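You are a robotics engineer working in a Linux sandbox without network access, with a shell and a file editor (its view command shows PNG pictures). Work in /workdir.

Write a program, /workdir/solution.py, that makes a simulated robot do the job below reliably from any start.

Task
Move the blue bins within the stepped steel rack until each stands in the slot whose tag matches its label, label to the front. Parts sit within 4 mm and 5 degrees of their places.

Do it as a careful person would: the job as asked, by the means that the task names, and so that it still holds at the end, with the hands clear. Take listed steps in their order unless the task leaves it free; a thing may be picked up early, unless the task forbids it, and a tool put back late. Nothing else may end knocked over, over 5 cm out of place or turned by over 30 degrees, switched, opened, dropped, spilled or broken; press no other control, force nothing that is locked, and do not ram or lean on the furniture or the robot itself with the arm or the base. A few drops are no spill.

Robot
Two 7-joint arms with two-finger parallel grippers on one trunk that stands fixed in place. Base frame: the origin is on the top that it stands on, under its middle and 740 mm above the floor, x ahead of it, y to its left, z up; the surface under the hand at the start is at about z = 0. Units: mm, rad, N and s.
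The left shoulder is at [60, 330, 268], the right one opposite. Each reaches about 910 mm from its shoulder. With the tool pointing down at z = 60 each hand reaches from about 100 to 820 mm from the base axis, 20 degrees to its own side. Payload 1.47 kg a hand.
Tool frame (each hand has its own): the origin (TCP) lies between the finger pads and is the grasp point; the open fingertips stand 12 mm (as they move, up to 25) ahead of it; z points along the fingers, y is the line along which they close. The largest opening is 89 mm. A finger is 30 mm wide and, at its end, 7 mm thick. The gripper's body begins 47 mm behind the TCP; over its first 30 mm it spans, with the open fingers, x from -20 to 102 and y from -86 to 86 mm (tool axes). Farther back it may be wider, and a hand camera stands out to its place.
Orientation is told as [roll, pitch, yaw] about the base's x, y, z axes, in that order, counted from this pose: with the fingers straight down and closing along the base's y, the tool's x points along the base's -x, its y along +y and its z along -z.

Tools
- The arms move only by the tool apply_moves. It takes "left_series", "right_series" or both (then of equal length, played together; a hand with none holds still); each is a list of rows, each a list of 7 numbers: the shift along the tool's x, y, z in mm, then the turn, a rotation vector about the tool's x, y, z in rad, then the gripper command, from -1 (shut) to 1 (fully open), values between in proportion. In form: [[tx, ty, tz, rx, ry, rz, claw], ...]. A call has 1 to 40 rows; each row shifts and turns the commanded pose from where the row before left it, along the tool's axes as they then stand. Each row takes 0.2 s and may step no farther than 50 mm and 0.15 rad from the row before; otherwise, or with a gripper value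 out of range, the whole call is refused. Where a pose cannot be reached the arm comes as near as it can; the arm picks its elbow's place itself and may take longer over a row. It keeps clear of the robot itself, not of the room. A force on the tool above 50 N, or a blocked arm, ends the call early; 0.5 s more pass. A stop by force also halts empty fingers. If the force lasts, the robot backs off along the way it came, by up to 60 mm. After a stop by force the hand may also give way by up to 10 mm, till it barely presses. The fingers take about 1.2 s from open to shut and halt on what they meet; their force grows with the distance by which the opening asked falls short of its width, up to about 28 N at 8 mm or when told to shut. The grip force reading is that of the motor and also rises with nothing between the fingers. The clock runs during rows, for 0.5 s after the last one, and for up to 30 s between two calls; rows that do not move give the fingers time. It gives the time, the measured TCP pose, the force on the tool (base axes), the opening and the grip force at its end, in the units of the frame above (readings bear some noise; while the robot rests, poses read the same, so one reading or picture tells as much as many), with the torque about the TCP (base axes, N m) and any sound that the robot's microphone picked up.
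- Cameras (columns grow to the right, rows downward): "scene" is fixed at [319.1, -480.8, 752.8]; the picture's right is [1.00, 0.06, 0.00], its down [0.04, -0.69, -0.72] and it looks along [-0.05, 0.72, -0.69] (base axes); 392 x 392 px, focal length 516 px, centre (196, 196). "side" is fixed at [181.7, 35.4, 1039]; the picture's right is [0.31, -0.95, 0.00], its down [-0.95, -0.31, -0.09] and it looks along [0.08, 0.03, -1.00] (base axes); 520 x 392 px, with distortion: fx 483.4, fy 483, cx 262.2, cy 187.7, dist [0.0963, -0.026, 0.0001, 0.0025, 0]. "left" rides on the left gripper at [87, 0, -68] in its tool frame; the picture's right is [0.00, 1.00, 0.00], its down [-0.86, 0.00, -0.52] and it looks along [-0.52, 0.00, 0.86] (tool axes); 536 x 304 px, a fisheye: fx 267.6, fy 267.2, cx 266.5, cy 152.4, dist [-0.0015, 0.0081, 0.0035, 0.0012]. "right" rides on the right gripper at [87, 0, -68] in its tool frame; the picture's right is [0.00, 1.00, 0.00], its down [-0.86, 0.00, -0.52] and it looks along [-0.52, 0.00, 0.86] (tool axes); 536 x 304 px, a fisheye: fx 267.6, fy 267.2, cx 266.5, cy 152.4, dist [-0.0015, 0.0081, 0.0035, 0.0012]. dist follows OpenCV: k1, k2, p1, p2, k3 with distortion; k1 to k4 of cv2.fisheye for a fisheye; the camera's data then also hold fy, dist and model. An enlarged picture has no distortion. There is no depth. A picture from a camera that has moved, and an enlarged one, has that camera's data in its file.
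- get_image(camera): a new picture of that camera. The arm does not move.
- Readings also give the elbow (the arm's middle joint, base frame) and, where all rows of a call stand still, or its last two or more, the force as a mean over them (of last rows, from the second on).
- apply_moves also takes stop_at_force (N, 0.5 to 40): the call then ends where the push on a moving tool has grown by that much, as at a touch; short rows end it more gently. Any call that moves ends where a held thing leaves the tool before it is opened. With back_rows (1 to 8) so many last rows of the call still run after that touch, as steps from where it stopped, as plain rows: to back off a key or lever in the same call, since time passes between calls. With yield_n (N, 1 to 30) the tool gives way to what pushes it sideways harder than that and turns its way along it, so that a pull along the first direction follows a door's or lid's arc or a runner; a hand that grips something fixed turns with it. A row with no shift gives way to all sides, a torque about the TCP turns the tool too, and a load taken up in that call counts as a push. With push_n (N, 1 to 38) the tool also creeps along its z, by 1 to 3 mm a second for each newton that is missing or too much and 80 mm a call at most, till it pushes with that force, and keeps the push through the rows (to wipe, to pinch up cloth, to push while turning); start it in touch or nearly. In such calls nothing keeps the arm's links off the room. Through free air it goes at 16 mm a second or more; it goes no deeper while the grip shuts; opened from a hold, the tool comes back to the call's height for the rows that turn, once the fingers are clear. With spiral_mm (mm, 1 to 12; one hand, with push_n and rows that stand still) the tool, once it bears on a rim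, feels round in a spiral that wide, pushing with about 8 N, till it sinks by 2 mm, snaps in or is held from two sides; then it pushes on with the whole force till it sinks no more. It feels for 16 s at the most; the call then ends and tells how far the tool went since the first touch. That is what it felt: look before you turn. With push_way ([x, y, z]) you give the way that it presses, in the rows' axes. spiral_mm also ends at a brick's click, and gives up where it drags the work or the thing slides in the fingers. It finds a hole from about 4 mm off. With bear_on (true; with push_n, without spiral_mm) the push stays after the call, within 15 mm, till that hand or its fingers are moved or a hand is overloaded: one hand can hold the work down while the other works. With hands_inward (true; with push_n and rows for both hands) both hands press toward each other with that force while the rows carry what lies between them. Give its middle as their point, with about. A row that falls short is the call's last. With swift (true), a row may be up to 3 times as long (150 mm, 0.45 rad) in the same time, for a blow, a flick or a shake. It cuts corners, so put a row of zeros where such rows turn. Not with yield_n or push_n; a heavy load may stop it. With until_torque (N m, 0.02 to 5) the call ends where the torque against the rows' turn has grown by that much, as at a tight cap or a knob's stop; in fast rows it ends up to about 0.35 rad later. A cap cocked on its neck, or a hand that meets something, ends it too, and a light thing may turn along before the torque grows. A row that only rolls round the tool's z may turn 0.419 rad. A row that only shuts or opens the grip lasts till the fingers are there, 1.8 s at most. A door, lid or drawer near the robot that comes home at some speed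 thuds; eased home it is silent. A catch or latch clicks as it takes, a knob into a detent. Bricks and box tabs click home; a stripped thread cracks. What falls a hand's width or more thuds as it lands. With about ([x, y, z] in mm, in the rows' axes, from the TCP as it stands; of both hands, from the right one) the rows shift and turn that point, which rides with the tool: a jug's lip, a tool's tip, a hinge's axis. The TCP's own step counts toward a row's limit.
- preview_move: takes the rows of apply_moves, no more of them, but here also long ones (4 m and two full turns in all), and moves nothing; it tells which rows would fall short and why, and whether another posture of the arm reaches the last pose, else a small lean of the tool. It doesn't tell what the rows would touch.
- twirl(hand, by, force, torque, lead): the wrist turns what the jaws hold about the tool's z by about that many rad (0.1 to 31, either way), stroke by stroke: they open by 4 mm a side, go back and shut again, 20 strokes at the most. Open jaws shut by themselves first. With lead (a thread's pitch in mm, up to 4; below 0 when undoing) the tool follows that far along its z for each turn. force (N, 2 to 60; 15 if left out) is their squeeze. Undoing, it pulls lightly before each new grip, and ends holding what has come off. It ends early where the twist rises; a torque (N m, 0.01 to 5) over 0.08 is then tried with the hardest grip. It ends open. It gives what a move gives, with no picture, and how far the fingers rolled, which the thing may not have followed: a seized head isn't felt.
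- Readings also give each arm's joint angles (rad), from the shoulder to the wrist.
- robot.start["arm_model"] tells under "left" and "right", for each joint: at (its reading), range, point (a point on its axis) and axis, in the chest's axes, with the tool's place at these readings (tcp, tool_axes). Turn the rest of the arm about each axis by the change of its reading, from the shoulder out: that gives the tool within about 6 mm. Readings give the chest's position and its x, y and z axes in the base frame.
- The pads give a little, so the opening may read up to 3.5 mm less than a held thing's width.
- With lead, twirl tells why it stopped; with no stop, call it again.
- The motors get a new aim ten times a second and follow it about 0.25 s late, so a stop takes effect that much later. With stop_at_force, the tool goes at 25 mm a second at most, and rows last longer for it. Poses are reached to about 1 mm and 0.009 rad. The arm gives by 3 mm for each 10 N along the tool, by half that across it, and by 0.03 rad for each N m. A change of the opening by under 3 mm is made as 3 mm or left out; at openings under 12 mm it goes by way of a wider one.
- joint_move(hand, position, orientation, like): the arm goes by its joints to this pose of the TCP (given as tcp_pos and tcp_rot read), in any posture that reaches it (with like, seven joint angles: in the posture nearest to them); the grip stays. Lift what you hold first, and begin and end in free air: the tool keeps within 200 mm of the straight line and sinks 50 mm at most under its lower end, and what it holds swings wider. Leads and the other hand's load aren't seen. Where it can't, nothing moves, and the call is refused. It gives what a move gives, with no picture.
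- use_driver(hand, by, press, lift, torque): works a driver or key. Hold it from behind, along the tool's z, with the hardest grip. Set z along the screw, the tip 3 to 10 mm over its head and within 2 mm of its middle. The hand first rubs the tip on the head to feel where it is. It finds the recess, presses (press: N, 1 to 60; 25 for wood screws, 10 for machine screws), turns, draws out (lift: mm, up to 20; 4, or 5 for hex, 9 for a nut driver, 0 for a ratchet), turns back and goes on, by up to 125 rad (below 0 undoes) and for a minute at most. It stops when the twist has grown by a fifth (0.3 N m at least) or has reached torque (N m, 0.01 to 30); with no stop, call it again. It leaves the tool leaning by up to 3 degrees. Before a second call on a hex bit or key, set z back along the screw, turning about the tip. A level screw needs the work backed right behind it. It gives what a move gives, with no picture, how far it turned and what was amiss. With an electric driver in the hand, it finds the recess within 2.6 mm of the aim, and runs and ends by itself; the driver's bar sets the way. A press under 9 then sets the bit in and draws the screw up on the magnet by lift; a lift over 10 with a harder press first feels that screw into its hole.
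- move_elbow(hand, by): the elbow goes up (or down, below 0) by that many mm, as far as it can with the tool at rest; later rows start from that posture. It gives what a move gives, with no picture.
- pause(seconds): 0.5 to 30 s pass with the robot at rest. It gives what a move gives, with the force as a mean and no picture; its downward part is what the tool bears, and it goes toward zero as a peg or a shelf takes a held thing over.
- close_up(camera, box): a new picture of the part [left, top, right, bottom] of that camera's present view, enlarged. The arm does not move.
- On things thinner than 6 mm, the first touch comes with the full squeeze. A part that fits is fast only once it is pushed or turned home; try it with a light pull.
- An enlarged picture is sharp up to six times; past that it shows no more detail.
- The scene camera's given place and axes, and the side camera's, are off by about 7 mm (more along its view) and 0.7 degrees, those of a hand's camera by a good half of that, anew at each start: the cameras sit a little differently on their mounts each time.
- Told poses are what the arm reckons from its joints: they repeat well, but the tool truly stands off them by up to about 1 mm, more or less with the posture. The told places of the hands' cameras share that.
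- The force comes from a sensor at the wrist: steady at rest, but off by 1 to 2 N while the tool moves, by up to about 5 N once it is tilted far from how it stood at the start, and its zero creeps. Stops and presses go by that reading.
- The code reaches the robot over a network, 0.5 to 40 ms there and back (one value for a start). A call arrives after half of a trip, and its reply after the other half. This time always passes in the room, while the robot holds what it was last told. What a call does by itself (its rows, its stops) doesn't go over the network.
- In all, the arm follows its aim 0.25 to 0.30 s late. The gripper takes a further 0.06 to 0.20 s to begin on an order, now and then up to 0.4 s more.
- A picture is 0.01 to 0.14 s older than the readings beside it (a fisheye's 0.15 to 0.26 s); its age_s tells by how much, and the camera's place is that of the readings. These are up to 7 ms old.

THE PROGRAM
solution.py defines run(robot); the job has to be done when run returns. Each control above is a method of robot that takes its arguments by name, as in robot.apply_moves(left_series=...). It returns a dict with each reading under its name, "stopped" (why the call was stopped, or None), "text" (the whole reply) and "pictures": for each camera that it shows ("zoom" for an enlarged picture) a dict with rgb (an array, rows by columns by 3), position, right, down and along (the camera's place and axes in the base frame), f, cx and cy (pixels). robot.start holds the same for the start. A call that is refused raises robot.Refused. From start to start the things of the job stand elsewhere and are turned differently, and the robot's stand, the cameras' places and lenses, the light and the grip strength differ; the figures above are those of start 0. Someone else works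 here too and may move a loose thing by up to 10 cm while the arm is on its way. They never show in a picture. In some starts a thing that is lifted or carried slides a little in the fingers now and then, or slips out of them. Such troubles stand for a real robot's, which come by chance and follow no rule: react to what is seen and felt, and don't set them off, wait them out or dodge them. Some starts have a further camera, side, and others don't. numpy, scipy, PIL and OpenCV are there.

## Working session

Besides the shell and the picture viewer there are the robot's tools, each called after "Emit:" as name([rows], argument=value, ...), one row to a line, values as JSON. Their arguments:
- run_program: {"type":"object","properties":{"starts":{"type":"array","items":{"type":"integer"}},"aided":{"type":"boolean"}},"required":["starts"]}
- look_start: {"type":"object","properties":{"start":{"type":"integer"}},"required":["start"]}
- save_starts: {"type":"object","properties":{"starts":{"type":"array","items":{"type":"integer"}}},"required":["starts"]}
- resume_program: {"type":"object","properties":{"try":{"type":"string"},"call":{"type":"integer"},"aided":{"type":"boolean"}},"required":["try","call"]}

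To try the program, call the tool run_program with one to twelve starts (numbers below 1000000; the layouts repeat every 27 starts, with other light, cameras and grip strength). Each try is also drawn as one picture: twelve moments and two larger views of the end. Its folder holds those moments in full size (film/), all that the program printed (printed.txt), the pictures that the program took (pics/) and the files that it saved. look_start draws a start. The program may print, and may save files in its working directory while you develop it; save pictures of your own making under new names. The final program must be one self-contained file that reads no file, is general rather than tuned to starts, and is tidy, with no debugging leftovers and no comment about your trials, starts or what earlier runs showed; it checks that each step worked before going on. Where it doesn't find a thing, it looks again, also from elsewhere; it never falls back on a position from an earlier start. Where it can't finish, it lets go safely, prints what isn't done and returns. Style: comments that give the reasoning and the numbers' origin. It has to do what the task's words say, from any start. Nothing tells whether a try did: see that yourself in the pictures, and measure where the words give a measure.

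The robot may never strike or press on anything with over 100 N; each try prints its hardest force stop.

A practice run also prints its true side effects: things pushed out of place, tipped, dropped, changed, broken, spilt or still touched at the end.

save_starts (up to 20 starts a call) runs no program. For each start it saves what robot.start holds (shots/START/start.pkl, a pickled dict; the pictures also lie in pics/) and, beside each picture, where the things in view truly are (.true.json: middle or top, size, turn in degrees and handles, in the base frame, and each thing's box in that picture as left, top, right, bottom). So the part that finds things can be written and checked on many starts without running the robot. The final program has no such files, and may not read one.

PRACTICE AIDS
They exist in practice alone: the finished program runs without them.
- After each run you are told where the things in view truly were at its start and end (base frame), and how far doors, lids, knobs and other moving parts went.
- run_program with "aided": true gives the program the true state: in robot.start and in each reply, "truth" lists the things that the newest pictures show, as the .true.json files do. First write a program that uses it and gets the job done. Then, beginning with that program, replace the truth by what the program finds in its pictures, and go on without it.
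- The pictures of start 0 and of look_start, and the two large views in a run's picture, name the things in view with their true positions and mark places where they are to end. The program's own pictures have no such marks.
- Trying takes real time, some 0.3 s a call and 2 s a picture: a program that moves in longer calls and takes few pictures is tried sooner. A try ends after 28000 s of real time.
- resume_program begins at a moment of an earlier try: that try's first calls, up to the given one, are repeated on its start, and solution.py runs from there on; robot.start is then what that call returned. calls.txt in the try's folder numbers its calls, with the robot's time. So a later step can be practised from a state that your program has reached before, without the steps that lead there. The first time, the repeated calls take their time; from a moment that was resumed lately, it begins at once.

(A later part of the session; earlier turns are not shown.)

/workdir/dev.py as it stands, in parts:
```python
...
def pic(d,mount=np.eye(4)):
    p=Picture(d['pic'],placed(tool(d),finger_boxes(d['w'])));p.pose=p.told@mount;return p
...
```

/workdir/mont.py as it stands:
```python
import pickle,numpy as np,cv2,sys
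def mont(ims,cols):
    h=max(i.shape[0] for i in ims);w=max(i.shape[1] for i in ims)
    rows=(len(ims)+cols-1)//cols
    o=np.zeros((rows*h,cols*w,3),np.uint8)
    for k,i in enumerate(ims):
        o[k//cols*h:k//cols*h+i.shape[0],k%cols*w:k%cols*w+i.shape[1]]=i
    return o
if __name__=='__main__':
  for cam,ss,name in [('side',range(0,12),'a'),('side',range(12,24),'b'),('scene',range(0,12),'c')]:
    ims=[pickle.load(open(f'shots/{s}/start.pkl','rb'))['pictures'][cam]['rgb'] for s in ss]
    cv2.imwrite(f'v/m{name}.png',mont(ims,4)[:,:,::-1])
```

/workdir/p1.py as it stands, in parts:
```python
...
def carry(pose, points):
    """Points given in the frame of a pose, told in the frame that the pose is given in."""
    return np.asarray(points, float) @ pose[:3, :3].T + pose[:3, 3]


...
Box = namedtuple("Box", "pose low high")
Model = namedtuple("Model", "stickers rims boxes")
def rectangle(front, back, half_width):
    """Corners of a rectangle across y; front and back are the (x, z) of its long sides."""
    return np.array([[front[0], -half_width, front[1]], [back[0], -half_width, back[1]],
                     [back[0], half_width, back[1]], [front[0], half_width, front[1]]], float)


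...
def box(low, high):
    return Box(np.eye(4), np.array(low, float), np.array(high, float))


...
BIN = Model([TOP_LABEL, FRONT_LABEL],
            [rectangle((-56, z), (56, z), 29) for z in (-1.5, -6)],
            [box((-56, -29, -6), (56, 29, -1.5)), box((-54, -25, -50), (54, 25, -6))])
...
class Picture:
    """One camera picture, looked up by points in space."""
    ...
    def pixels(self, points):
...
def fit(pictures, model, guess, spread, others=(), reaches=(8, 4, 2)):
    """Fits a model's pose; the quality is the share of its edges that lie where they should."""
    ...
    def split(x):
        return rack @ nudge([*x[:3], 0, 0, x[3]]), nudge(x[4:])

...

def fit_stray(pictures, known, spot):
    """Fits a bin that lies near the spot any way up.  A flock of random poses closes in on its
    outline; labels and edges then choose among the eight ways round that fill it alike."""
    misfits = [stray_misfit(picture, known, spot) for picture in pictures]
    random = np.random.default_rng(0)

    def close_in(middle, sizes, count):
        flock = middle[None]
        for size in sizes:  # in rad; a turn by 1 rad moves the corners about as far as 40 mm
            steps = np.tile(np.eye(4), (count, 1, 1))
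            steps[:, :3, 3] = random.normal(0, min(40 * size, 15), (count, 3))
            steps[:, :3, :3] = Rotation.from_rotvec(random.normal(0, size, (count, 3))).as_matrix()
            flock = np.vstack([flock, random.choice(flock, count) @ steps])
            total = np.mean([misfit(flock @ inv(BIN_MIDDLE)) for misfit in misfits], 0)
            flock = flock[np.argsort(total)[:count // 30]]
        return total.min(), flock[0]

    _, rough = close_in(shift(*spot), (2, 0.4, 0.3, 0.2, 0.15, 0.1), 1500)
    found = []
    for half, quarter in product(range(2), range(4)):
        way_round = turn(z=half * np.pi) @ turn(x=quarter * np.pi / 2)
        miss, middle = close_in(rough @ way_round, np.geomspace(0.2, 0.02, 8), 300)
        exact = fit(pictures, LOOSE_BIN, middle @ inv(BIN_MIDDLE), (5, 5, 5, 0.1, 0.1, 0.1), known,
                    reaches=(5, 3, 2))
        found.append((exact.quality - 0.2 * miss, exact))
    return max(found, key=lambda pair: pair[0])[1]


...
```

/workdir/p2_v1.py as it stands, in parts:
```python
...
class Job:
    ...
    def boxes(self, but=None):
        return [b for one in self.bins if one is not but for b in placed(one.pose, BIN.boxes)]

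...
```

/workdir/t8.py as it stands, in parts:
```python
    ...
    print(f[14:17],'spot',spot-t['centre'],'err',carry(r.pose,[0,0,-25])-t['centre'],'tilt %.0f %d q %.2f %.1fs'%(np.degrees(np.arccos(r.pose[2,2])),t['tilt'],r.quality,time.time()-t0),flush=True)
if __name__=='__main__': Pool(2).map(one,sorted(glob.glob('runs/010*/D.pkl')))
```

Emit:
run_program(starts=[112,113,114,115,117,118,120,121], aided=true)

```text
start 112: the program ran to its end; ended at 55 s after 38 calls; force stops 0; side effects: none; picture: runs/015_start112/film.png
truly, at the start (base frame, mm): numbered bin middle [338.0, -192.0, 143.0], turned -90.0 degrees; numbered bin middle [192.0, -192.0, 60.0], turned -90.0 degrees; numbered bin middle [192.0, 192.0, 60.0], turned -90.0 degrees; numbered bin middle [338.0, 96.0, 143.0], turned -90.0 degrees; numbered bin middle [192.0, 96.0, 60.0], turned -90.0 degrees; numbered bin middle [338.0, -96.0, 143.0], turned -90.0 degrees; numbered bin middle [192.0, 0.0, 60.0], turned -90.0 degrees; numbered bin middle [338.0, 192.0, 143.0], turned -90.0 degrees
truly, at the end (base frame, mm): numbered bin middle [338.0, -192.0, 143.0], turned -90.0 degrees; numbered bin middle [192.0, -192.0, 60.0], turned -90.0 degrees; numbered bin middle [192.0, 192.0, 60.0], turned -90.0 degrees; numbered bin middle [338.0, 96.0, 143.0], turned -90.0 degrees; numbered bin middle [192.0, 95.0, 60.0], turned -89.0 degrees; numbered bin middle [338.0, -96.0, 143.0], turned -90.0 degrees; numbered bin middle [192.0, 0.0, 60.0], turned -90.0 degrees; numbered bin middle [338.0, 192.0, 143.0], turned -90.0 degrees
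bins 8 strays 0

start 113: the program ran to its end; ended at 55 s after 38 calls; force stops 0; side effects: none; picture: runs/015_start113/film.png
truly, at the start (base frame, mm): numbered bin middle [388.0, -142.0, 143.0], turned -90.0 degrees; numbered bin middle [242.0, -142.0, 60.0], turned -90.0 degrees; numbered bin middle [242.0, 242.0, 60.0], turned -90.0 degrees; numbered bin middle [388.0, 146.0, 143.0], turned -90.0 degrees; numbered bin middle [242.0, 146.0, 60.0], turned -90.0 degrees; numbered bin middle [388.0, -46.0, 143.0], turned -90.0 degrees; numbered bin middle [242.0, 50.0, 60.0], turned -90.0 degrees; numbered bin middle [388.0, 242.0, 143.0], turned -90.0 degrees
truly, at the end (base frame, mm): numbered bin middle [388.0, -142.0, 143.0], turned -90.0 degrees; numbered bin middle [242.0, -142.0, 60.0], turned -90.0 degrees; numbered bin middle [242.0, 242.0, 60.0], turned -90.0 degrees; numbered bin middle [388.0, 146.0, 143.0], turned -90.0 degrees; numbered bin middle [242.0, 146.0, 60.0], turned -90.0 degrees; numbered bin middle [388.0, -46.0, 143.0], turned -90.0 degrees; numbered bin middle [241.0, 52.0, 60.0], turned -90.0 degrees; numbered bin middle [388.0, 242.0, 143.0], turned -90.0 degrees
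bins 8 strays 0

start 114: the program ran to its end; ended at 314 s after 191 calls; force stops 0; side effects: none; picture: runs/015_start114/film.png
truly, at the start (base frame, mm): numbered bin middle [388.0, -42.0, 143.0], turned -90.0 degrees; numbered bin middle [242.0, -42.0, 60.0], turned -90.0 degrees; numbered bin middle [242.0, 342.0, 60.0], turned -90.0 degrees; numbered bin middle [388.0, 246.0, 143.0], turned -90.0 degrees; numbered bin middle [242.0, 246.0, 60.0], turned -90.0 degrees; numbered bin middle [388.0, 54.0, 143.0], turned -90.0 degrees; numbered bin middle [242.0, 150.0, 60.0], turned -90.0 degrees; numbered bin middle [388.0, 342.0, 143.0], turned -90.0 degrees
truly, at the end (base frame, mm): numbered bin middle [388.0, 341.0, 143.0], turned -90.0 degrees; numbered bin middle [389.0, 245.0, 143.0], turned -90.0 degrees; numbered bin middle [389.0, 150.0, 143.0], turned -90.0 degrees; numbered bin middle [389.0, 54.0, 143.0], turned -90.0 degrees; numbered bin middle [48.0, 92.0, 27.0], turned 142.0 degrees; numbered bin middle [243.0, 342.0, 60.0], turned -90.0 degrees; numbered bin middle [243.0, 245.0, 60.0], turned -90.0 degrees; numbered bin middle [243.0, 54.0, 60.0], turned -90.0 degrees
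bins 8 strays 1

start 115: the program ran to its end; ended at 418 s after 478 calls; force stops 0; side effects: none; picture: runs/015_start115/film.png
truly, at the start (base frame, mm): numbered bin middle [338.0, -192.0, 143.0], turned -90.0 degrees; numbered bin middle [192.0, -192.0, 60.0], turned -90.0 degrees; numbered bin middle [192.0, 192.0, 60.0], turned -90.0 degrees; numbered bin middle [338.0, 96.0, 143.0], turned -90.0 degrees; numbered bin middle [192.0, 96.0, 60.0], turned -90.0 degrees; numbered bin middle [338.0, -96.0, 143.0], turned -90.0 degrees; numbered bin middle [192.0, 0.0, 60.0], turned -90.0 degrees; numbered bin middle [338.0, 192.0, 143.0], turned -90.0 degrees
truly, at the end (base frame, mm): numbered bin middle [339.0, 192.0, 143.0], turned -90.0 degrees; numbered bin middle [339.0, 96.0, 143.0], turned -90.0 degrees; numbered bin middle [339.0, 0.0, 143.0], turned -90.0 degrees; numbered bin middle [360.0, 428.0, 56.0], turned -86.0 degrees; numbered bin middle [338.0, -193.0, 143.0], turned -90.0 degrees; numbered bin middle [191.0, 191.0, 60.0], turned -90.0 degrees; numbered bin middle [193.0, 95.0, 60.0], turned -90.0 degrees; numbered bin middle [192.0, -96.0, 60.0], turned -90.0 degrees
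Looking again: a bin is not where it should be
bins 8 strays 1

start 117: the program ran to its end; ended at 244 s after 148 calls; force stops 0; side effects: none; picture: runs/015_start117/film.png
truly, at the start (base frame, mm): numbered bin middle [388.0, -42.0, 143.0], turned -90.0 degrees; numbered bin middle [242.0, -42.0, 60.0], turned -90.0 degrees; numbered bin middle [242.0, 342.0, 60.0], turned -90.0 degrees; numbered bin middle [388.0, 246.0, 143.0], turned -90.0 degrees; numbered bin middle [242.0, 246.0, 60.0], turned -90.0 degrees; numbered bin middle [388.0, 54.0, 143.0], turned -90.0 degrees; numbered bin middle [242.0, 150.0, 60.0], turned -90.0 degrees; numbered bin middle [388.0, 342.0, 143.0], turned -90.0 degrees
truly, at the end (base frame, mm): numbered bin middle [389.0, -43.0, 143.0], turned -89.0 degrees; numbered bin middle [242.0, -42.0, 60.0], turned -90.0 degrees; numbered bin middle [242.0, 342.0, 60.0], turned -90.0 degrees; numbered bin middle [388.0, 246.0, 143.0], turned -90.0 degrees; numbered bin middle [242.0, 246.0, 60.0], turned -90.0 degrees; numbered bin middle [388.0, 55.0, 143.0], turned -91.0 degrees; numbered bin middle [242.0, 150.0, 60.0], turned -90.0 degrees; numbered bin middle [388.0, 342.0, 143.0], turned -90.0 degrees
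Looking again: the arm fell short of its aim
bins 8 strays 0

start 118: the program ran to its end; ended at 168 s after 100 calls; force stops 0; side effects: none; picture: runs/015_start118/film.png
truly, at the start (base frame, mm): numbered bin middle [338.0, -192.0, 143.0], turned -90.0 degrees; numbered bin middle [192.0, -192.0, 60.0], turned -90.0 degrees; numbered bin middle [192.0, 192.0, 60.0], turned -90.0 degrees; numbered bin middle [338.0, 96.0, 143.0], turned -90.0 degrees; numbered bin middle [192.0, 96.0, 60.0], turned -90.0 degrees; numbered bin middle [338.0, -96.0, 143.0], turned -90.0 degrees; numbered bin middle [192.0, 0.0, 60.0], turned -90.0 degrees; numbered bin middle [338.0, 192.0, 143.0], turned -90.0 degrees
truly, at the end (base frame, mm): numbered bin middle [338.0, -192.0, 143.0], turned -90.0 degrees; numbered bin middle [193.0, -96.0, 60.0], turned -90.0 degrees; numbered bin middle [192.0, 192.0, 60.0], turned -90.0 degrees; numbered bin middle [338.0, 97.0, 143.0], turned -90.0 degrees; numbered bin middle [192.0, 96.0, 60.0], turned -90.0 degrees; numbered bin middle [338.0, -96.0, 143.0], turned -90.0 degrees; numbered bin middle [192.0, 0.0, 60.0], turned -90.0 degrees; numbered bin middle [338.0, 192.0, 143.0], turned -90.0 degrees
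bins 8 strays 0

start 120: the program ran to its end; ended at 322 s after 202 calls; force stops 0; side effects: none; picture: runs/015_start120/film.png
truly, at the start (base frame, mm): numbered bin middle [388.0, -42.0, 143.0], turned -90.0 degrees; numbered bin middle [242.0, -42.0, 60.0], turned -90.0 degrees; numbered bin middle [242.0, 342.0, 60.0], turned -90.0 degrees; numbered bin middle [388.0, 246.0, 143.0], turned -90.0 degrees; numbered bin middle [242.0, 246.0, 60.0], turned -90.0 degrees; numbered bin middle [388.0, 54.0, 143.0], turned -90.0 degrees; numbered bin middle [242.0, 150.0, 60.0], turned -90.0 degrees; numbered bin middle [388.0, 342.0, 143.0], turned -90.0 degrees
truly, at the end (base frame, mm): numbered bin middle [388.0, 341.0, 143.0], turned -90.0 degrees; numbered bin middle [389.0, 245.0, 143.0], turned -90.0 degrees; numbered bin middle [388.0, 150.0, 143.0], turned -90.0 degrees; numbered bin middle [389.0, 54.0, 143.0], turned -90.0 degrees; numbered bin middle [389.0, -43.0, 143.0], turned -90.0 degrees; numbered bin middle [243.0, 342.0, 60.0], turned -90.0 degrees; numbered bin middle [141.0, 135.0, 49.0], turned 133.0 degrees; numbered bin middle [243.0, 53.0, 60.0], turned -90.0 degrees
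bins 8 strays 1

start 121: the program ran to its end; ended at 134 s after 91 calls; force stops 0; side effects: none; picture: runs/015_start121/film.png
truly, at the start (base frame, mm): numbered bin middle [338.0, -192.0, 143.0], turned -90.0 degrees; numbered bin middle [192.0, -192.0, 60.0], turned -90.0 degrees; numbered bin middle [192.0, 192.0, 60.0], turned -90.0 degrees; numbered bin middle [338.0, 96.0, 143.0], turned -90.0 degrees; numbered bin middle [192.0, 96.0, 60.0], turned -90.0 degrees; numbered bin middle [338.0, -96.0, 143.0], turned -90.0 degrees; numbered bin middle [192.0, 0.0, 60.0], turned -90.0 degrees; numbered bin middle [338.0, 192.0, 143.0], turned -90.0 degrees
truly, at the end (base frame, mm): numbered bin middle [338.0, -192.0, 143.0], turned -90.0 degrees; numbered bin middle [192.0, -192.0, 60.0], turned -90.0 degrees; numbered bin middle [192.0, 192.0, 60.0], turned -90.0 degrees; numbered bin middle [338.0, 96.0, 143.0], turned -90.0 degrees; numbered bin middle [192.0, 96.0, 60.0], turned -90.0 degrees; numbered bin middle [338.0, -96.0, 143.0], turned -90.0 degrees; numbered bin middle [193.0, 0.0, 60.0], turned -90.0 degrees; numbered bin middle [338.0, 192.0, 143.0], turned -90.0 degrees
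bins 8 strays 0
```

```bash
cd /workdir && for s in 115 117 114 120 118; do echo == $s; grep -E "fit_stray|next_move|match|fitq bin1" runs/015_start$s/log.txt | sed 's/  */ /g' | cut -c1-150 | grep -vE "bin1 (1.00|0.9)" | grep -vE "next_move home (.) to \1" | head -14; done; grep preview runs/015_start115/log.txt | sed -e 's/^[0-9]* //' -e 's/[0-9.]\+//g' | cut -c1-110 | sort | uniq -c | sort -rn | head -5; grep -A1 -B12 fit_stray runs/015_start115/log.txt | grep PIC | tail -3
```

```text
== 115
 match [0.3 0.43 0.21 0.36 0.2 0.29 0.26 0.31] [1.31 1.43 1.69 1.74 1.04 1.75 0.7 2.05]
 fitq bin1 0.74 [-0.72 -0.16 0.52 -0.27 0.21 -0.08]
 fit_stray 0.58 spot [353.36 -29.32 140.89] c [347.66 -33.46 157.72] tilt 163 None
 match [0.27 0.37 0.24 0.39 0.22 0.25 0.32 3.88] [1.42 1.5 1.72 1.58 0.94 0.84 2. 1.33]
 next_move home None to None [359.9 405.51 56.36 65.47 65.66 -71.45] grip [ 0. -0. -53. 165.79 -0. -70.1 ]
 fitq bin1 0.47 [-2.96 -2.4 2.87 -1.41 -1.52 -1.11]
 fitq bin1 0.20 [-9.4 1.59 -4.1 -2.67 -0.28 -0.52]
 fit_stray 0.59 spot [359.81 437.82 64.19] c [358.17 429.02 52.02] tilt 89 None
 match [0.33 0.44 0.18 0.47 0.16 0.24 0.22 2. ] [1.26 1.48 1.72 1.63 1.02 0.77 2.01 2.33]
 next_move None
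 fit_stray 0.59 spot [359.5 435.07 66.72] c [358.3 427.04 51.74] tilt 89 None
 match [0.32 0.25 0.2 0.23 0.28 0.28 0.41 0.69] [0.81 1.72 1. 2.01 1.77 1.51 1.48 1.43]
 next_move None
== 117
 match [0.35 0.63 0.36 0.58 0.39 0.2 0.23 0.26] [1.43 1.61 1.63 1.56 1.26 1.72 0.8 2.25]
 fit_stray 0.59 spot [342.63 8.34 157.22] c [339.25 5.86 183.44] tilt 47 None
 match [0.3 0.27 0.53 0.38 0.26 0.23 0.97 0.15] [1.46 1.61 1.65 1.22 1.82 0.84 2.58 1.72]
 next_move home 9 to None [411.17 580.81 50.17 0. 0. 90.15] grip [-25. 0. 3. 0. 11.46 0. ]
 fit_stray 0.47 spot [357.64 -18.92 156.98] c [339.43 5.71 183.6 ] tilt 45 None
 fit_stray 0.66 spot [422.02 -53.95 145.59] c [388.09 -42.3 143.26] tilt 0 None
 match [0.3 0.48 0.52 0.41 0.2 0.28 0.21 0.32] [1.42 1.67 1.66 1.24 1.7 0.84 1.75 2.05]
 next_move home 9 to None [411.17 580.81 50.17 0. 0. 90.15] grip [-25. 0. -5. 0. 11.46 0. ]
 fitq bin1 0.67 [ 0.32 -0.38 -0.48 0.88 0.19 -0.14]
 fitq bin1 0.69 [-1.27 -1.44 -0.49 -0.04 -0. -0.01]
 next_move home 9 to 1 [242.38 246.56 85.02 0. 0. 0. ] grip [ 2. 0. -10. 0. 11.46 0. ]
 match [0.32 0.53 0.32 0.58 0.29 0.18 0.3 0.21] [1.41 1.59 1.64 1.62 1.14 1.81 0.83 2.18]
== 114
 match [0.41 0.56 0.27 0.46 0.15 0.15 0.22 0.35] [1.32 1.62 1.74 1.74 1. 1.82 0.88 2.21]
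 fit_stray 0.49 spot [ 63.65 101.81 52.87] c [47.66 93.1 24.6 ] tilt 82 None
 match [0.27 0.32 0.44 0.24 0.16 0.24 0.26 1.7 ] [1.36 1.67 1.7 1. 1.86 0.87 2.1 2.31]
 next_move None
 fit_stray 0.47 spot [ 63.3 102.52 52.64] c [46.61 93.02 22.64] tilt 82 None
 match [0.2 0.19 0.16 0.33 0.34 0.23 0.17 1.96] [0.91 1.83 0.89 2.1 1.76 1.52 1.98 2.57]
 next_move None
== 120
 match [0.4 0.52 0.28 0.62 0.29 0.18 0.17 0.16] [1.57 1.54 1.81 1.51 1.09 1.84 0.9 2.31]
 fit_stray 0.82 spot [141.98 135.14 48.91] c [142.94 135.95 45. ] tilt 153 None
 match [0.19 0.5 0.6 0.24 0.11 0.22 0.35 3.25] [1.46 1.69 1.54 1.06 1.82 0.93 2.14 3.47]
 next_move None
 fit_stray 0.79 spot [142.93 135.53 48.68] c [143.28 136.08 44.52] tilt 152 None
 match [0.23 0.24 0.35 0.39 0.37 0.38 0.66 3.38] [0.88 1.02 2.15 1.82 1.64 2.07 1.54 3.54]
 next_move None
== 118
 match [0.4 0.36 0.21 0.48 0.22 0.17 0.29 0.19] [1.31 1.52 1.56 1.41 0.91 1.58 0.69 1.9 ]
 fit_stray 0.70 spot [341.25 17.46 136.47] c [329.61 19.42 153.53] tilt 23 None
 match [0.35 0.38 0.28 0.23 0.36 0.28 0.28 0.31] [1.19 1.49 1.69 0.98 1.82 0.74 1.9 1.7 ]
 next_move home 6 to None [362.79 429.61 50.03 0. 0. 90.01] grip [ 0. 0. -5. 0. 11.46 0. ]
 fitq bin1 0.72 [-0.63 0.41 0.44 0.56 0.01 0.38]
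 fitq bin1 0.89 [-0.65 -0.88 -1.79 -0.16 -0.79 -0.66]
 next_move home 6 to 3 [192.89 -96.42 85.03 0. 0. 0.01] grip [ 2. 0. -10. 0. 11.46 0. ]
 match [0.36 0.37 0.22 0.46 0.23 0.17 0.27 0.22] [1.3 1.52 1.64 1.5 0.93 1.61 0.7 1.91]
    118 preview ['row , ,  (row : joint ,  at its end ( is at the shoulder); short by  mm and  rad; another posture of
     40 preview []
     32 preview ['row , , , , ,  (row : joint ,  at its end ( is at the shoulder); short by  mm and  rad; another post
     22 preview ['row , , ,  (row : joint ,  at its end ( is at the shoulder); short by  mm and  rad; another posture 
     16 preview ["row , , ,  (row : the arm would meet the robot's body; short by  mm and  rad; another posture of the
447 PIC 80 ([339.0, 192.0, 143.0], 0, -90.0)
450 PIC 81 ([360.0, 428.0, 56.0], 89, -86.0)
453 PIC 82 ([360.0, 428.0, 56.0], 89, -86.0)
```

View /workdir/runs/015_start115/film.png

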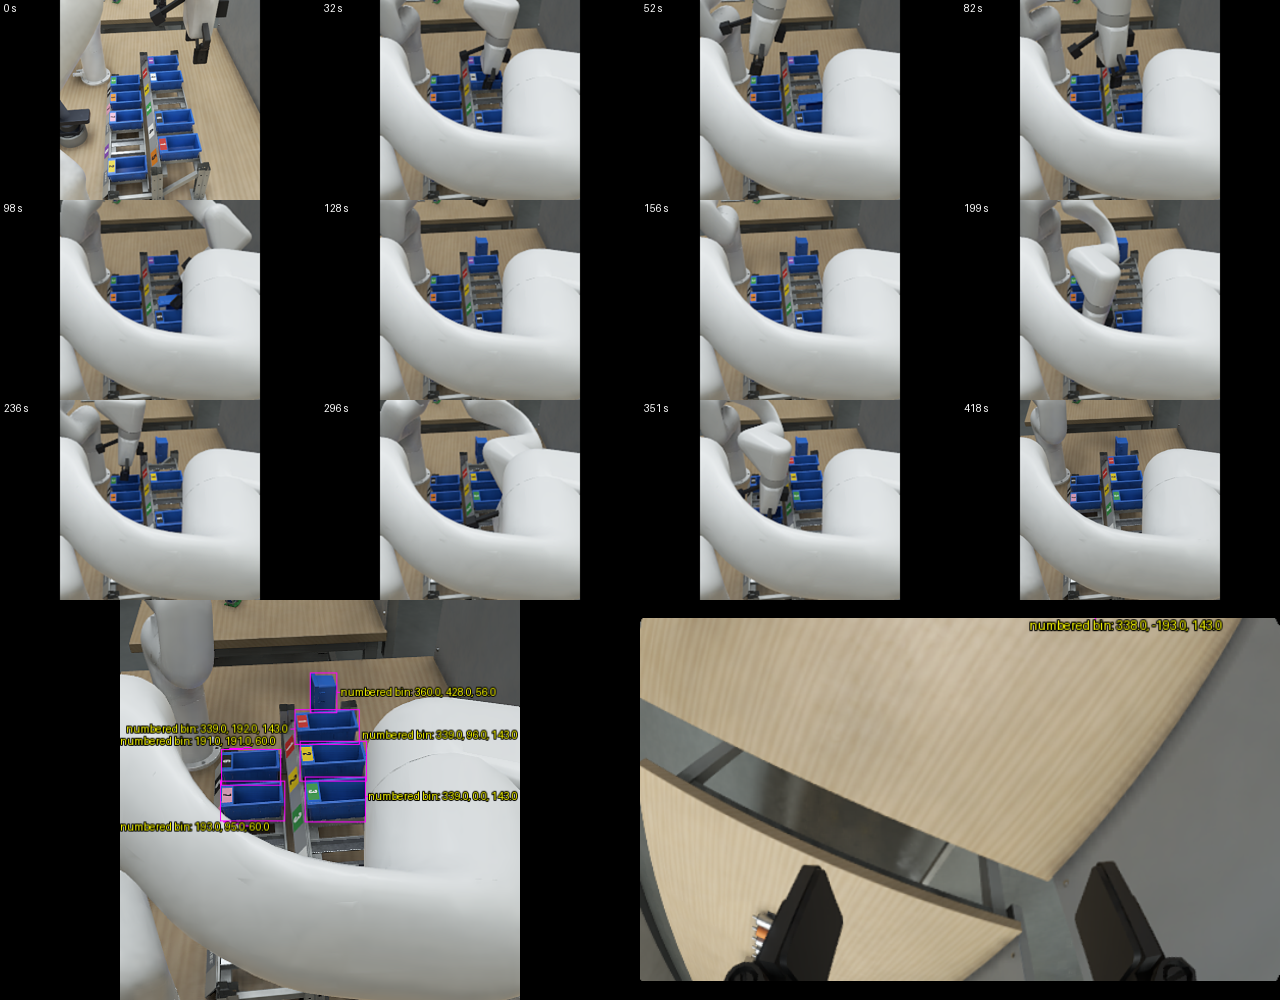

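```bash
cd /workdir && grep -n "fit_stray\|next_move" runs/015_start115/log.txt | cut -c1-60 | head -8; sed -n '/fit_stray 0.59 spot .359.81/,/next_move/p' runs/015_start115/log.txt | cut -c1-170 | head -22;  grep -B6 -A8 "next_move home 9 to None" runs/015_start117/log.txt | head -16| sed 's/  */ /g' | cut -c1-190; python - <<'E'
import pickle,numpy as np
m=pickle.load(open('shots/1/start.pkl','rb'))['arm_model']['left'];print(np.round(m['range'],2).tolist())
E
```

```text
96:    fit_stray 0.58 spot [353.36 -29.32 140.89] c [347.66 
111:    next_move home None to None [359.9  405.51  56.36  6
180:    fit_stray 0.59 spot [359.81 437.82  64.19] c [358.17
216:    next_move home 3 to 3 [190.69 -96.01  85.02   0.    
269:    next_move home 6 to 6 [336.45  96.18 168.02   0.    
327:    next_move home 7 to 7 [336.57   0.18 168.02   0.    
380:    next_move home 0 to 0 [190.33 191.99  85.02   0.    
438:    next_move home 5 to 5 [336.33 192.18 168.02   0.    
    fit_stray 0.59 spot [359.81 437.82  64.19] c [358.17 429.02  52.02] tilt 89 None
    match [0.33 0.44 0.18 0.47 0.16 0.24 0.22 2.  ] [1.26 1.48 1.72 1.63 1.02 0.77 2.01 2.33]
    survey 
      7 [ -0.06 191.63  85.     0.     0.     0.  ] 
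      9 [ 0.09 96.24 85.    0.    0.    0.  ] 
      1 [ 0.1   0.17 85.    0.    0.    0.  ] 
      6 [   0.23 -191.2    85.      0.      0.      0.  ] 
      3 [145.28 191.92 168.     0.     0.     0.  ] 
      0 [146.21 -96.41 168.     0.     0.     0.  ] 
      5 [ 145.91 -191.32  168.      0.      0.      0.  ] 
      8 [143.24 426.68  52.35   6.36 -88.97   1.26]
113 preview ['row 6, 7, 8 (row 6: joint 4 at its end (1 is at the shoulder); short by 11.0 mm and 0.0 rad; another posture of the arm reaches the last pose)']
114 preview ['row 6, 7, 8, 16 (row 6: joint 4 at its end (1 is at the shoulder); short by 11.0 mm and 0.0 rad; another posture of the arm reaches the last pose)']
115 preview ['row 6, 7, 8 (row 6: joint 4 at its end (1 is at the shoulder); short by 11.0 mm and 0.0 rad; another posture of the arm reaches the last pose)']
116 preview ['row 7, 8 (row 7: joint 4 at its end (1 is at the shoulder); short by 114.0 mm and 0.0 rad; another posture of the arm reaches the last pose)']
117 preview ['row 7, 8, 16, 17, 18 (row 7: joint 4 at its end (1 is at the shoulder); short by 114.0 mm and 0.0 rad; another posture of the arm reaches the last pos']
118 preview ['row 6, 7, 8 (row 6: joint 2, 4 at its end (1 is at the shoulder); short by 22.0 mm and 0.0 rad; another posture of the arm reaches the last pose)']
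119 preview ['row 6, 7, 8, 16 (row 6: joint 2, 4 at its end (1 is at the shoulder); short by 22.0 mm and 0.0 rad; another posture of the arm reaches the last pose)']
120 preview ['row 6, 7, 8 (row 6: joint 2, 4 at its end (1 is at the shoulder); short by 22.0 mm and 0.0 rad; another posture of the arm reaches the last pose)']
121 preview ["row 5, 6, 7, 8 (row 5: the arm would meet the robot's body; short by 61.0 mm and 0.0 rad; another posture of the arm reaches the last pose)"]
122 preview ["row 5, 6, 7, 8 (row 5: the arm would meet the robot's body; short by 61.0 mm and 0.0 rad; another posture of the arm reaches the last pose)"]
123 preview ["row 5, 6, 7, 8 (row 5: the arm would meet the robot's body; short by 61.0 mm and 0.0 rad; another posture of the arm reaches the last pose)"]
 5 [ 146. -192. 168. 0. 0. 0.] 
 9 [ 94.77 -162.82 200.47 46.29 -4.71 -0.05]
60 preview []
61 103.3 apply l 29 [415.3, 639.2, 323.4] [0.0, 0.356, 1.504] w 88.4 F [0.0, 0.2, 0.0] q [-0.47 0.23 -0.42 1.49 0.29 1.74 -2.53] 
62 PIC 18 ([388.0, 342.0, 143.0], 0, -90.0)
63 preview []
 next_move home 9 to None [411.17 580.81 50.17 0. 0. 90.15] grip [-25. 0. 3. 0. 11.46 0. ]
64 109.2 apply l 32 [313.1, -47.0, 363.2] [0.796, 0.059, 0.131] w 80.4 F [0.4, -0.3, 0.7] q [ 1.03 0.92 0.5 0.36 -0.7 2.67 -2.03] 
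65 110.0 apply l 1 [313.4, -46.7, 363.0] [0.801, 0.056, 0.129] w 80.4 F [0.5, 0.1, 0.8] q [ 1.03 0.92 0.5 0.36 -0.7 2.67 -2.03] 
66 110.7 apply l 1 [313.4, -46.6, 363.1] [0.801, 0.058, 0.129] w 80.4 F [0.5, 0.0, 1.0] q [ 1.03 0.92 0.5 0.36 -0.7 2.67 -2.03] 
67 111.5 apply l 13 15 [313.4, -46.6, 363.0] [0.801, 0.058, 0.129] w 80.4 F [0.6, 0.2, 0.8] q [ 1.03 0.92 0.5 0.36 -0.7 2.67 -2.03] 
68 112.5 apply l 2 [313.4, -46.7, 363.0] [0.801, 0.058, 0.129] w 80.4 F [0.4, 0.0, 0.9] q [ 1.03 0.92 0.5 0.36 -0.7 2.67 -2.03] 
69 114.2 joint l 0 [361.5, 193.3, 501.1] [-0.004, 0.45, -0.003] w 80.4 F [0.3, 0.0, 0.0] q [ 0.17 0.07 0.14 1.14 0.18 2.37 -2.73] 
70 PIC 19 ([388.0, 246.0, 143.0], 0, -90.0)
71 preview []
--
[[-3.05, 3.05], [-2.02, 2.06], [-3.05, 3.05], [-0.05, 3.16], [-3.05, 3.05], [-1.66, 3.11], [-3.05, 3.05]]
```

```bash
cd /workdir && for r in 005 006 007 008 009 011 014 015; do python stat.py.txt $r 2>/dev/null | sed -e 's/hq.*slides//' -e 's/q4.*//' | grep -v '\[\]'; done
```

```text
start101  [(-4, -2), (-7, -2)] 
start102  [(-4, -1), (-7, -4), (-6, -2)] 
start103  [(-11, 7)] 
start104  [(-7, -2), (-6, -3), (-6, -2)] 
start105  [(-18, 4), (-10, 13), (-12, 7), (-3, -2)] 
start107  [(-8, 7), (-3, -2), (-7, -2)] 
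start108  [(-12, 5), (-4, -3), (-5, -1), (-5, -2)] 
start109  [(-4, -2), (-13, -3)] 
start200  [(-6, -1), (-26, 6), (-6, 1)] 
start204  [(-3, 0), (-3, -2), (-6, -2), (-8, 7)] 
start206  [(-4, 0), (-11, 5), (-10, 5)] 
start208  [(-5, 0)] 
start210  [(-12, -1), (-4, 0), (-12, 9)] 
start211  [(-3, -1), (-9, -2), (-4, -1)] 
start124  [(-11, -3), (-15, 5)] 
start127  [(-8, -2), (-4, -3)] 
start115  [(-6, -3), (-23, 9)] 
start118  [(-3, 0)] 
start120  [(-4, -1), (-4, -1), (-5, -1)] 
```

```bash
cd /workdir && python - <<'E'
import glob,re,numpy as np
def vec(l,key): return np.array(re.search(key+r' \[([^\]]*)\]',l).group(1).replace(',',' ').split(),float)
for f in sorted(glob.glob('runs/0[01][0-9]_*/log.txt')):
    cur=[];out=[]
    for l in open(f):
        if ' sight ' in l and 'hang' in l: cur.append(vec(l,'hang'))
        elif ' inspect ' in l and cur:
            if min(c[2] for c in cur)<-9: out.append([(round(c[0]),round(c[2]),round(c[4])) for c in cur])
            cur=[]
    for o in out: print(f.split('/')[1],o)
E
```

```text
009_start103 [(0, -10, 5), (0, -11, 7), (0, -10, 5), (0, -9, 5), (0, -9, 4)]
009_start105 [(-1, -18, 4), (0, -18, 4), (-1, -18, 3)]
009_start105 [(0, -8, 5), (0, -10, 9), (-2, -9, 13), (0, -8, 5), (0, -10, 9), (0, -8, 5), (0, -8, 5), (0, -9, 6), (0, -9, 6), (1, -7, 4)]
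009_start105 [(1, -12, 7), (0, -12, 6), (0, -12, 6)]
009_start108 [(0, -12, 5), (1, -12, 5), (1, -11, 5)]
009_start109 [(0, -10, -3), (0, -11, -2), (0, -11, -2), (0, -13, 1)]
011_start200 [(0, -25, 6), (0, -26, 6), (0, -26, 6)]
011_start206 [(0, -11, 5), (0, -11, 5), (1, -11, 5)]
011_start206 [(1, -10, 5), (1, -10, 5), (1, -10, 5)]
011_start210 [(1, -12, -1), (1, -12, -1), (0, -12, -1)]
011_start210 [(0, -12, 9), (0, -12, 9), (0, -12, 9)]
011_start211 [(-1, -5, -2), (-1, -9, -2), (-1, -9, -2)]
013_start302 [(0, -10, 5), (0, -10, 5), (0, -10, 5)]
013_start307 [(0, -14, 6), (0, -14, 6), (0, -14, 6)]
013_start310 [(-1, -14, 6), (-1, -13, 6), (-1, -14, 6)]
014_start124 [(-1, -11, -3), (-1, -11, -3), (-1, -11, -3)]
014_start124 [(-1, -15, 5), (-1, -15, 5), (-1, -15, 5)]
015_start115 [(-1, -23, 9), (0, -23, 9), (0, -23, 9)]
```

```bash
cd /workdir && cat dev.py; cat t10.py
```

```text
exec(open('p1.py').read()+open('p2.py').read())
import pickle,time,sys,glob
from mont import mont
np.set_printoptions(precision=2,suppress=True,linewidth=220)
def tool(d): return nudge([*d['pos'],*Rotation.from_euler('xyz',d['rot']).as_rotvec()])@FINGERS_DOWN
def pic(d,mount=np.eye(4)):
    p=Picture(d['pic'],placed(tool(d),finger_boxes(d['w'])));p.pose=p.told@mount;return p
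def draw(p,f,k=3,model=None,blue=False):
    im=np.asarray(p.data['rgb'])
    if blue: im=np.repeat(np.clip(p.blue*500,0,255).astype(np.uint8)[...,None],3,2)
    im=cv2.resize(im,None,fx=k,fy=k,interpolation=cv2.INTER_CUBIC)
    for e in f.edges:
        if e.picture is not p: continue
        r=misses(e,inv(p.pose)@f.pose)
        for u,m in zip(p.pixels(carry(f.pose,e.points)),r):
            cv2.circle(im,tuple(np.rint((u+.5)*k-.5).astype(int).tolist()),2,(0,255,0) if abs(m)<.8 else (255,0,0),-1)
    return im
from dev import *
import base_dev as B
S=[pickle.load(open(f'shots/{s}/start.pkl','rb')) for s in range(40)]
c=np.array([s['pictures']['scene']['position'] for s in S]);print('scene cam',c.min(0),c.max(0))
c=np.array([s['pictures']['side']['position'] for s in S if 'side' in s['pictures']]);print('side cam',len(c),c.min(0),c.max(0))
m=S[0]['arm_model']['left'];T=np.array(m['tool_axes']);print('joint pts in tool',(np.array(m['point'][4:])-m['tcp'])@T.T)
for f in sorted(glob.glob('runs/011*/D.pkl')):
    D=pickle.load(open(f,'rb'));p=pic(D[0],D[0]['mount']);r=D[0]['rack'][:3,3]
    def edge(pts):
        c=p.at(p.rgb,pts);w=(c[:,0]-c[:,2])/c.sum(1);i=np.argmax(~(w>.5*w[:10].mean()));return pts[i,:2],bool(np.isnan(w[i]))
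    print(r[:2],'far',*edge(grid(np.arange(r[0]+300,900,2),[p.eye[1]],[0])),'left',edge(grid([300],np.arange(r[1]+420,1100,2),[0]))[0][1],'right',edge(grid([250],np.arange(r[1]-420,-1100,-2),[0]))[0][1])
```

```bash
cd /workdir && cat > t11.py <<'E'
from dev import *
import inspect as I
src=open('p1.py').read();a=src.index('def fit_stray');b=src.index('# ---',a)
exec(src[a:b].replace('found.append((exact.quality - 0.2 * miss, exact))','found.append((exact.quality - 0.2 * miss, exact, miss))').replace('return max(found, key=lambda pair: pair[0])[1]','return sorted(found, key=lambda pair: -pair[0])'))
def cases(pats):
    for pat in pats:
        for f in sorted(glob.glob(f'runs/{pat}/D.pkl')):
            D=pickle.load(open(f,'rb'));last=None
            for i,d in enumerate(D):
                if 'stray' in d:
                    n,known,spot,pose,p0=d['stray'];ds=D[i-n+1:i+1];mount=inv(Picture(ds[0]['pic']).told)@p0
                    T=[t for d in ds for t in d['truth']];t=min(T,key=lambda t:norm(np.array(t['centre'])-carry(pose,[0,0,-25])))
                    yield f.split('/')[1],[pic(d,mount) for d in ds],[Box(*b) for b in known],spot,t
if __name__=='__main__':
    ims=[]
    for name,P,known,spot,t in cases(sys.argv[1:]):
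        F=fit_stray(P,known,spot)
        print(name,t['centre'],t['tilt'],'|',' '.join('(%.0f q%.2f m%.2f d%.0f)'%(np.degrees(np.arccos(np.clip(e.pose[2,2],-1,1))),e.quality,m,norm(carry(e.pose,[0,0,-25])-t['centre'])) for s,e,m in F[:5]))
        row=[]
        for p in sorted(P,key=lambda p:norm(p.eye-t['centre']))[:6]:
            u=p.pixels(np.array(t['centre'],float));im=cv2.getRectSubPix(np.asarray(p.data['rgb']),(150,150),(float(u[0]),float(u[1])));row.append(cv2.resize(im,(200,200)))
        ims.append(np.hstack(row))
    cv2.imwrite('v/strays.png',np.vstack(ims[:6])[...,::-1])
E
python t11.py 015_start115 014_start127 012_start120 015_start120 015_start114 012_start119
```

```text
015_start115 [352.0, -31.0, 156.0] 82 | (163 q0.58 m1.28 d5) (82 q0.46 m1.34 d3) (164 q0.45 m1.41 d5) (71 q0.46 m1.55 d5) (108 q0.48 m1.90 d6)
015_start115 [360.0, 428.0, 56.0] 89 | (89 q0.59 m1.80 d4) (87 q0.58 m2.82 d5) (91 q0.45 m2.70 d4) (87 q0.42 m3.27 d6) (89 q0.35 m3.71 d7)
015_start115 [360.0, 428.0, 56.0] 89 | (89 q0.59 m1.73 d5) (86 q0.56 m2.91 d5) (90 q0.46 m2.73 d4) (93 q0.49 m3.26 d4) (89 q0.38 m3.51 d4)
014_start127 [265.0, 136.0, 112.0] 82 | (151 q0.33 m1.03 d17) (146 q0.26 m1.10 d13) (131 q0.21 m1.37 d19) (146 q0.17 m1.48 d11) (94 q0.19 m1.64 d12)
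014_start127 [265.0, 136.0, 112.0] 82 | (162 q0.64 m1.01 d4) (82 q0.46 m1.32 d2) (80 q0.51 m1.60 d4) (100 q0.40 m1.25 d7) (161 q0.41 m1.42 d4)
012_start120 [250.0, 161.0, 74.0] 120 | (118 q0.74 m2.56 d5) (149 q0.61 m2.67 d5) (118 q0.57 m2.78 d5) (148 q0.49 m2.85 d4) (58 q0.34 m3.48 d4)
012_start120 [250.0, 161.0, 74.0] 120 | (118 q0.75 m2.22 d4) (150 q0.63 m2.34 d4) (118 q0.60 m2.41 d4) (150 q0.50 m2.57 d4) (60 q0.34 m3.34 d4)
015_start120 [141.0, 135.0, 49.0] 153 | (153 q0.82 m1.60 d5) (113 q0.73 m2.30 d7) (153 q0.66 m2.74 d5) (120 q0.52 m2.92 d9) (74 q0.58 m3.39 d5)
015_start120 [141.0, 135.0, 49.0] 153 | (152 q0.79 m1.58 d5) (113 q0.69 m2.43 d7) (152 q0.64 m2.79 d5) (121 q0.51 m3.09 d9) (74 q0.54 m3.53 d5)
015_start114 [48.0, 92.0, 27.0] 82 | (82 q0.49 m3.22 d3) (163 q0.57 m3.80 d4) (78 q0.54 m3.76 d4) (161 q0.43 m3.51 d4) (101 q0.37 m3.95 d2)
015_start114 [48.0, 92.0, 27.0] 82 | (82 q0.47 m3.41 d5) (168 q0.51 m3.96 d3) (79 q0.50 m3.97 d4) (166 q0.36 m3.75 d3) (100 q0.35 m4.14 d3)
012_start119 [379.0, 128.0, 193.0] 0 | (1 q0.64 m-0.47 d2) (176 q0.52 m0.75 d5) (162 q0.45 m1.04 d17) (128 q0.21 m0.74 d13) (119 q0.31 m1.30 d11)
```

View /workdir/v/strays.png

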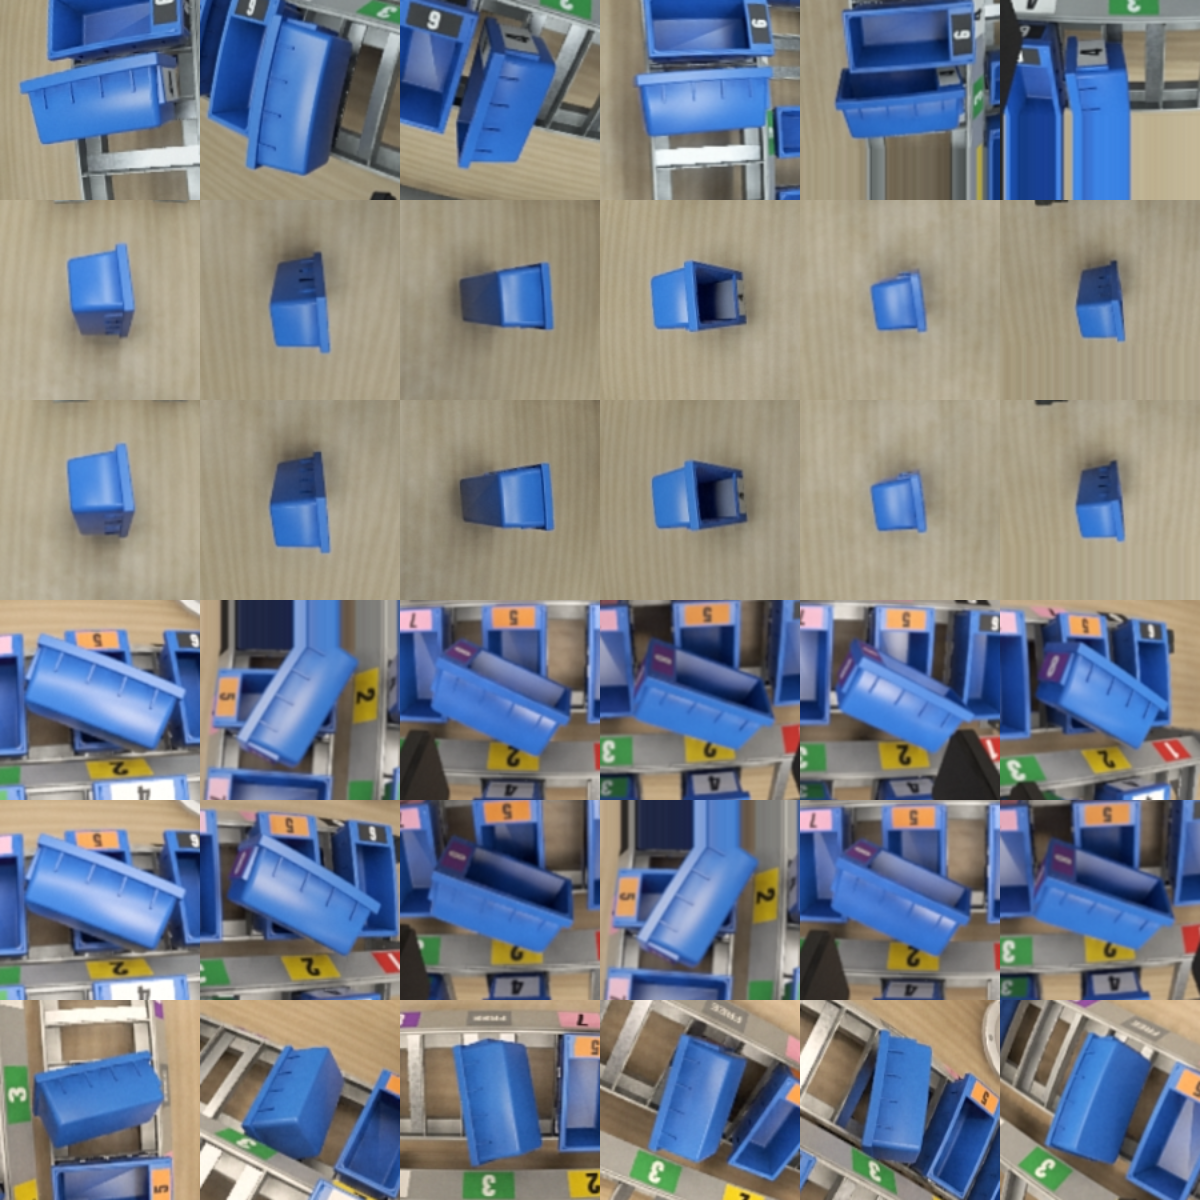

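```bash
cd /workdir && cat > t12.py <<'E'
from t11 import *
import t11
C=list(cases(['015_start11[4578]','014_start127','012_start1[12]*','015_start120']))
out=[]
for name,P,known,spot,t in C:
    F=fit_stray(P,known,spot)
    out.append([(e.pose,e.quality,m) for s,e,m in F])
pickle.dump(out,open('/tmp/cands.pkl','wb'))
def tilt(p): return np.degrees(np.arccos(np.clip(p[2,2],-1,1)))
good=[]
for (name,P,known,spot,t),F in zip(C,out):
    g=[p for p,q,m in F if abs(tilt(p)-t['tilt'])<4 and norm(carry(p,[0,0,-25])-t['centre'])<7]
    print(name,t['tilt'],len(g), carry(inv(g[0]),t['centre']) if g else '')
    if g: good.append((P,known,g[0]))
def model(l,w,z,L,W):
    return Model([], [*BIN.rims, rectangle((-l,z),(l,z),w), *(np.array([(l*e,-w,z),(L*e,-W,-6),(L*e,W,-6),(l*e,w,z)],float) for e in (-1,1))],[BIN.boxes[0],box((-l,-w,z),(l,w,-6))])
def score(x): return np.mean([fit(P[-6:],model(*x),g,(5,5,5,.1,.1,.1),known,reaches=(4,2)).quality for P,known,g in good[::2]])
x=np.array([52,24,-50,55,27.]);s=score(x);print(x,s)
for it in range(4):
    for i in range(5):
        for d in (-1,1):
            y=x.copy();y[i]+=d;r=score(y)
            if r>s: x,s=y,r;break
    print(x,s)
E
time python t12.py
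```

```text
015_start114 82 2 [  0.59   2.52 -25.6 ]
015_start114 82 2 [ -0.08   4.55 -26.13]
015_start115 82 1 [  3.34   0.41 -25.39]
015_start115 89 5 [  4.07  -0.94 -26.68]
015_start115 89 5 [  4.28   0.87 -26.7 ]
015_start117 46 3 [  0.71  -0.25 -25.46]
015_start117 46 1 [  0.52  -0.23 -25.67]
015_start117 0 1 [ -0.1   -0.7  -25.26]
015_start118 24 2 [ -1.27   1.2  -25.19]
014_start127 82 0 
014_start127 82 2 [  0.67  -1.35 -26.74]
012_start116 22 1 [ -0.24   0.74 -25.49]
012_start119 0 2 [ -0.83  -1.3  -24.66]
012_start120 120 2 [ -0.     3.48 -28.08]
012_start120 120 2 [  0.08   3.28 -27.82]
015_start120 153 2 [ -0.36   0.52 -29.5 ]
015_start120 153 2 [ -0.46   0.54 -30.1 ]
[ 52.  24. -50.  55.  27.] 0.6108550985290604
[ 51.  23. -49.  54.  26.] 0.6910780621333623
[ 50.  22. -49.  53.  25.] 0.7229191189066387
[ 49.  22. -49.  53.  24.] 0.7427264794303643
[ 49.  22. -49.  52.  24.] 0.7431402576824919
real	2m34.910s
user	2m34.140s
sys	0m0.884s
```

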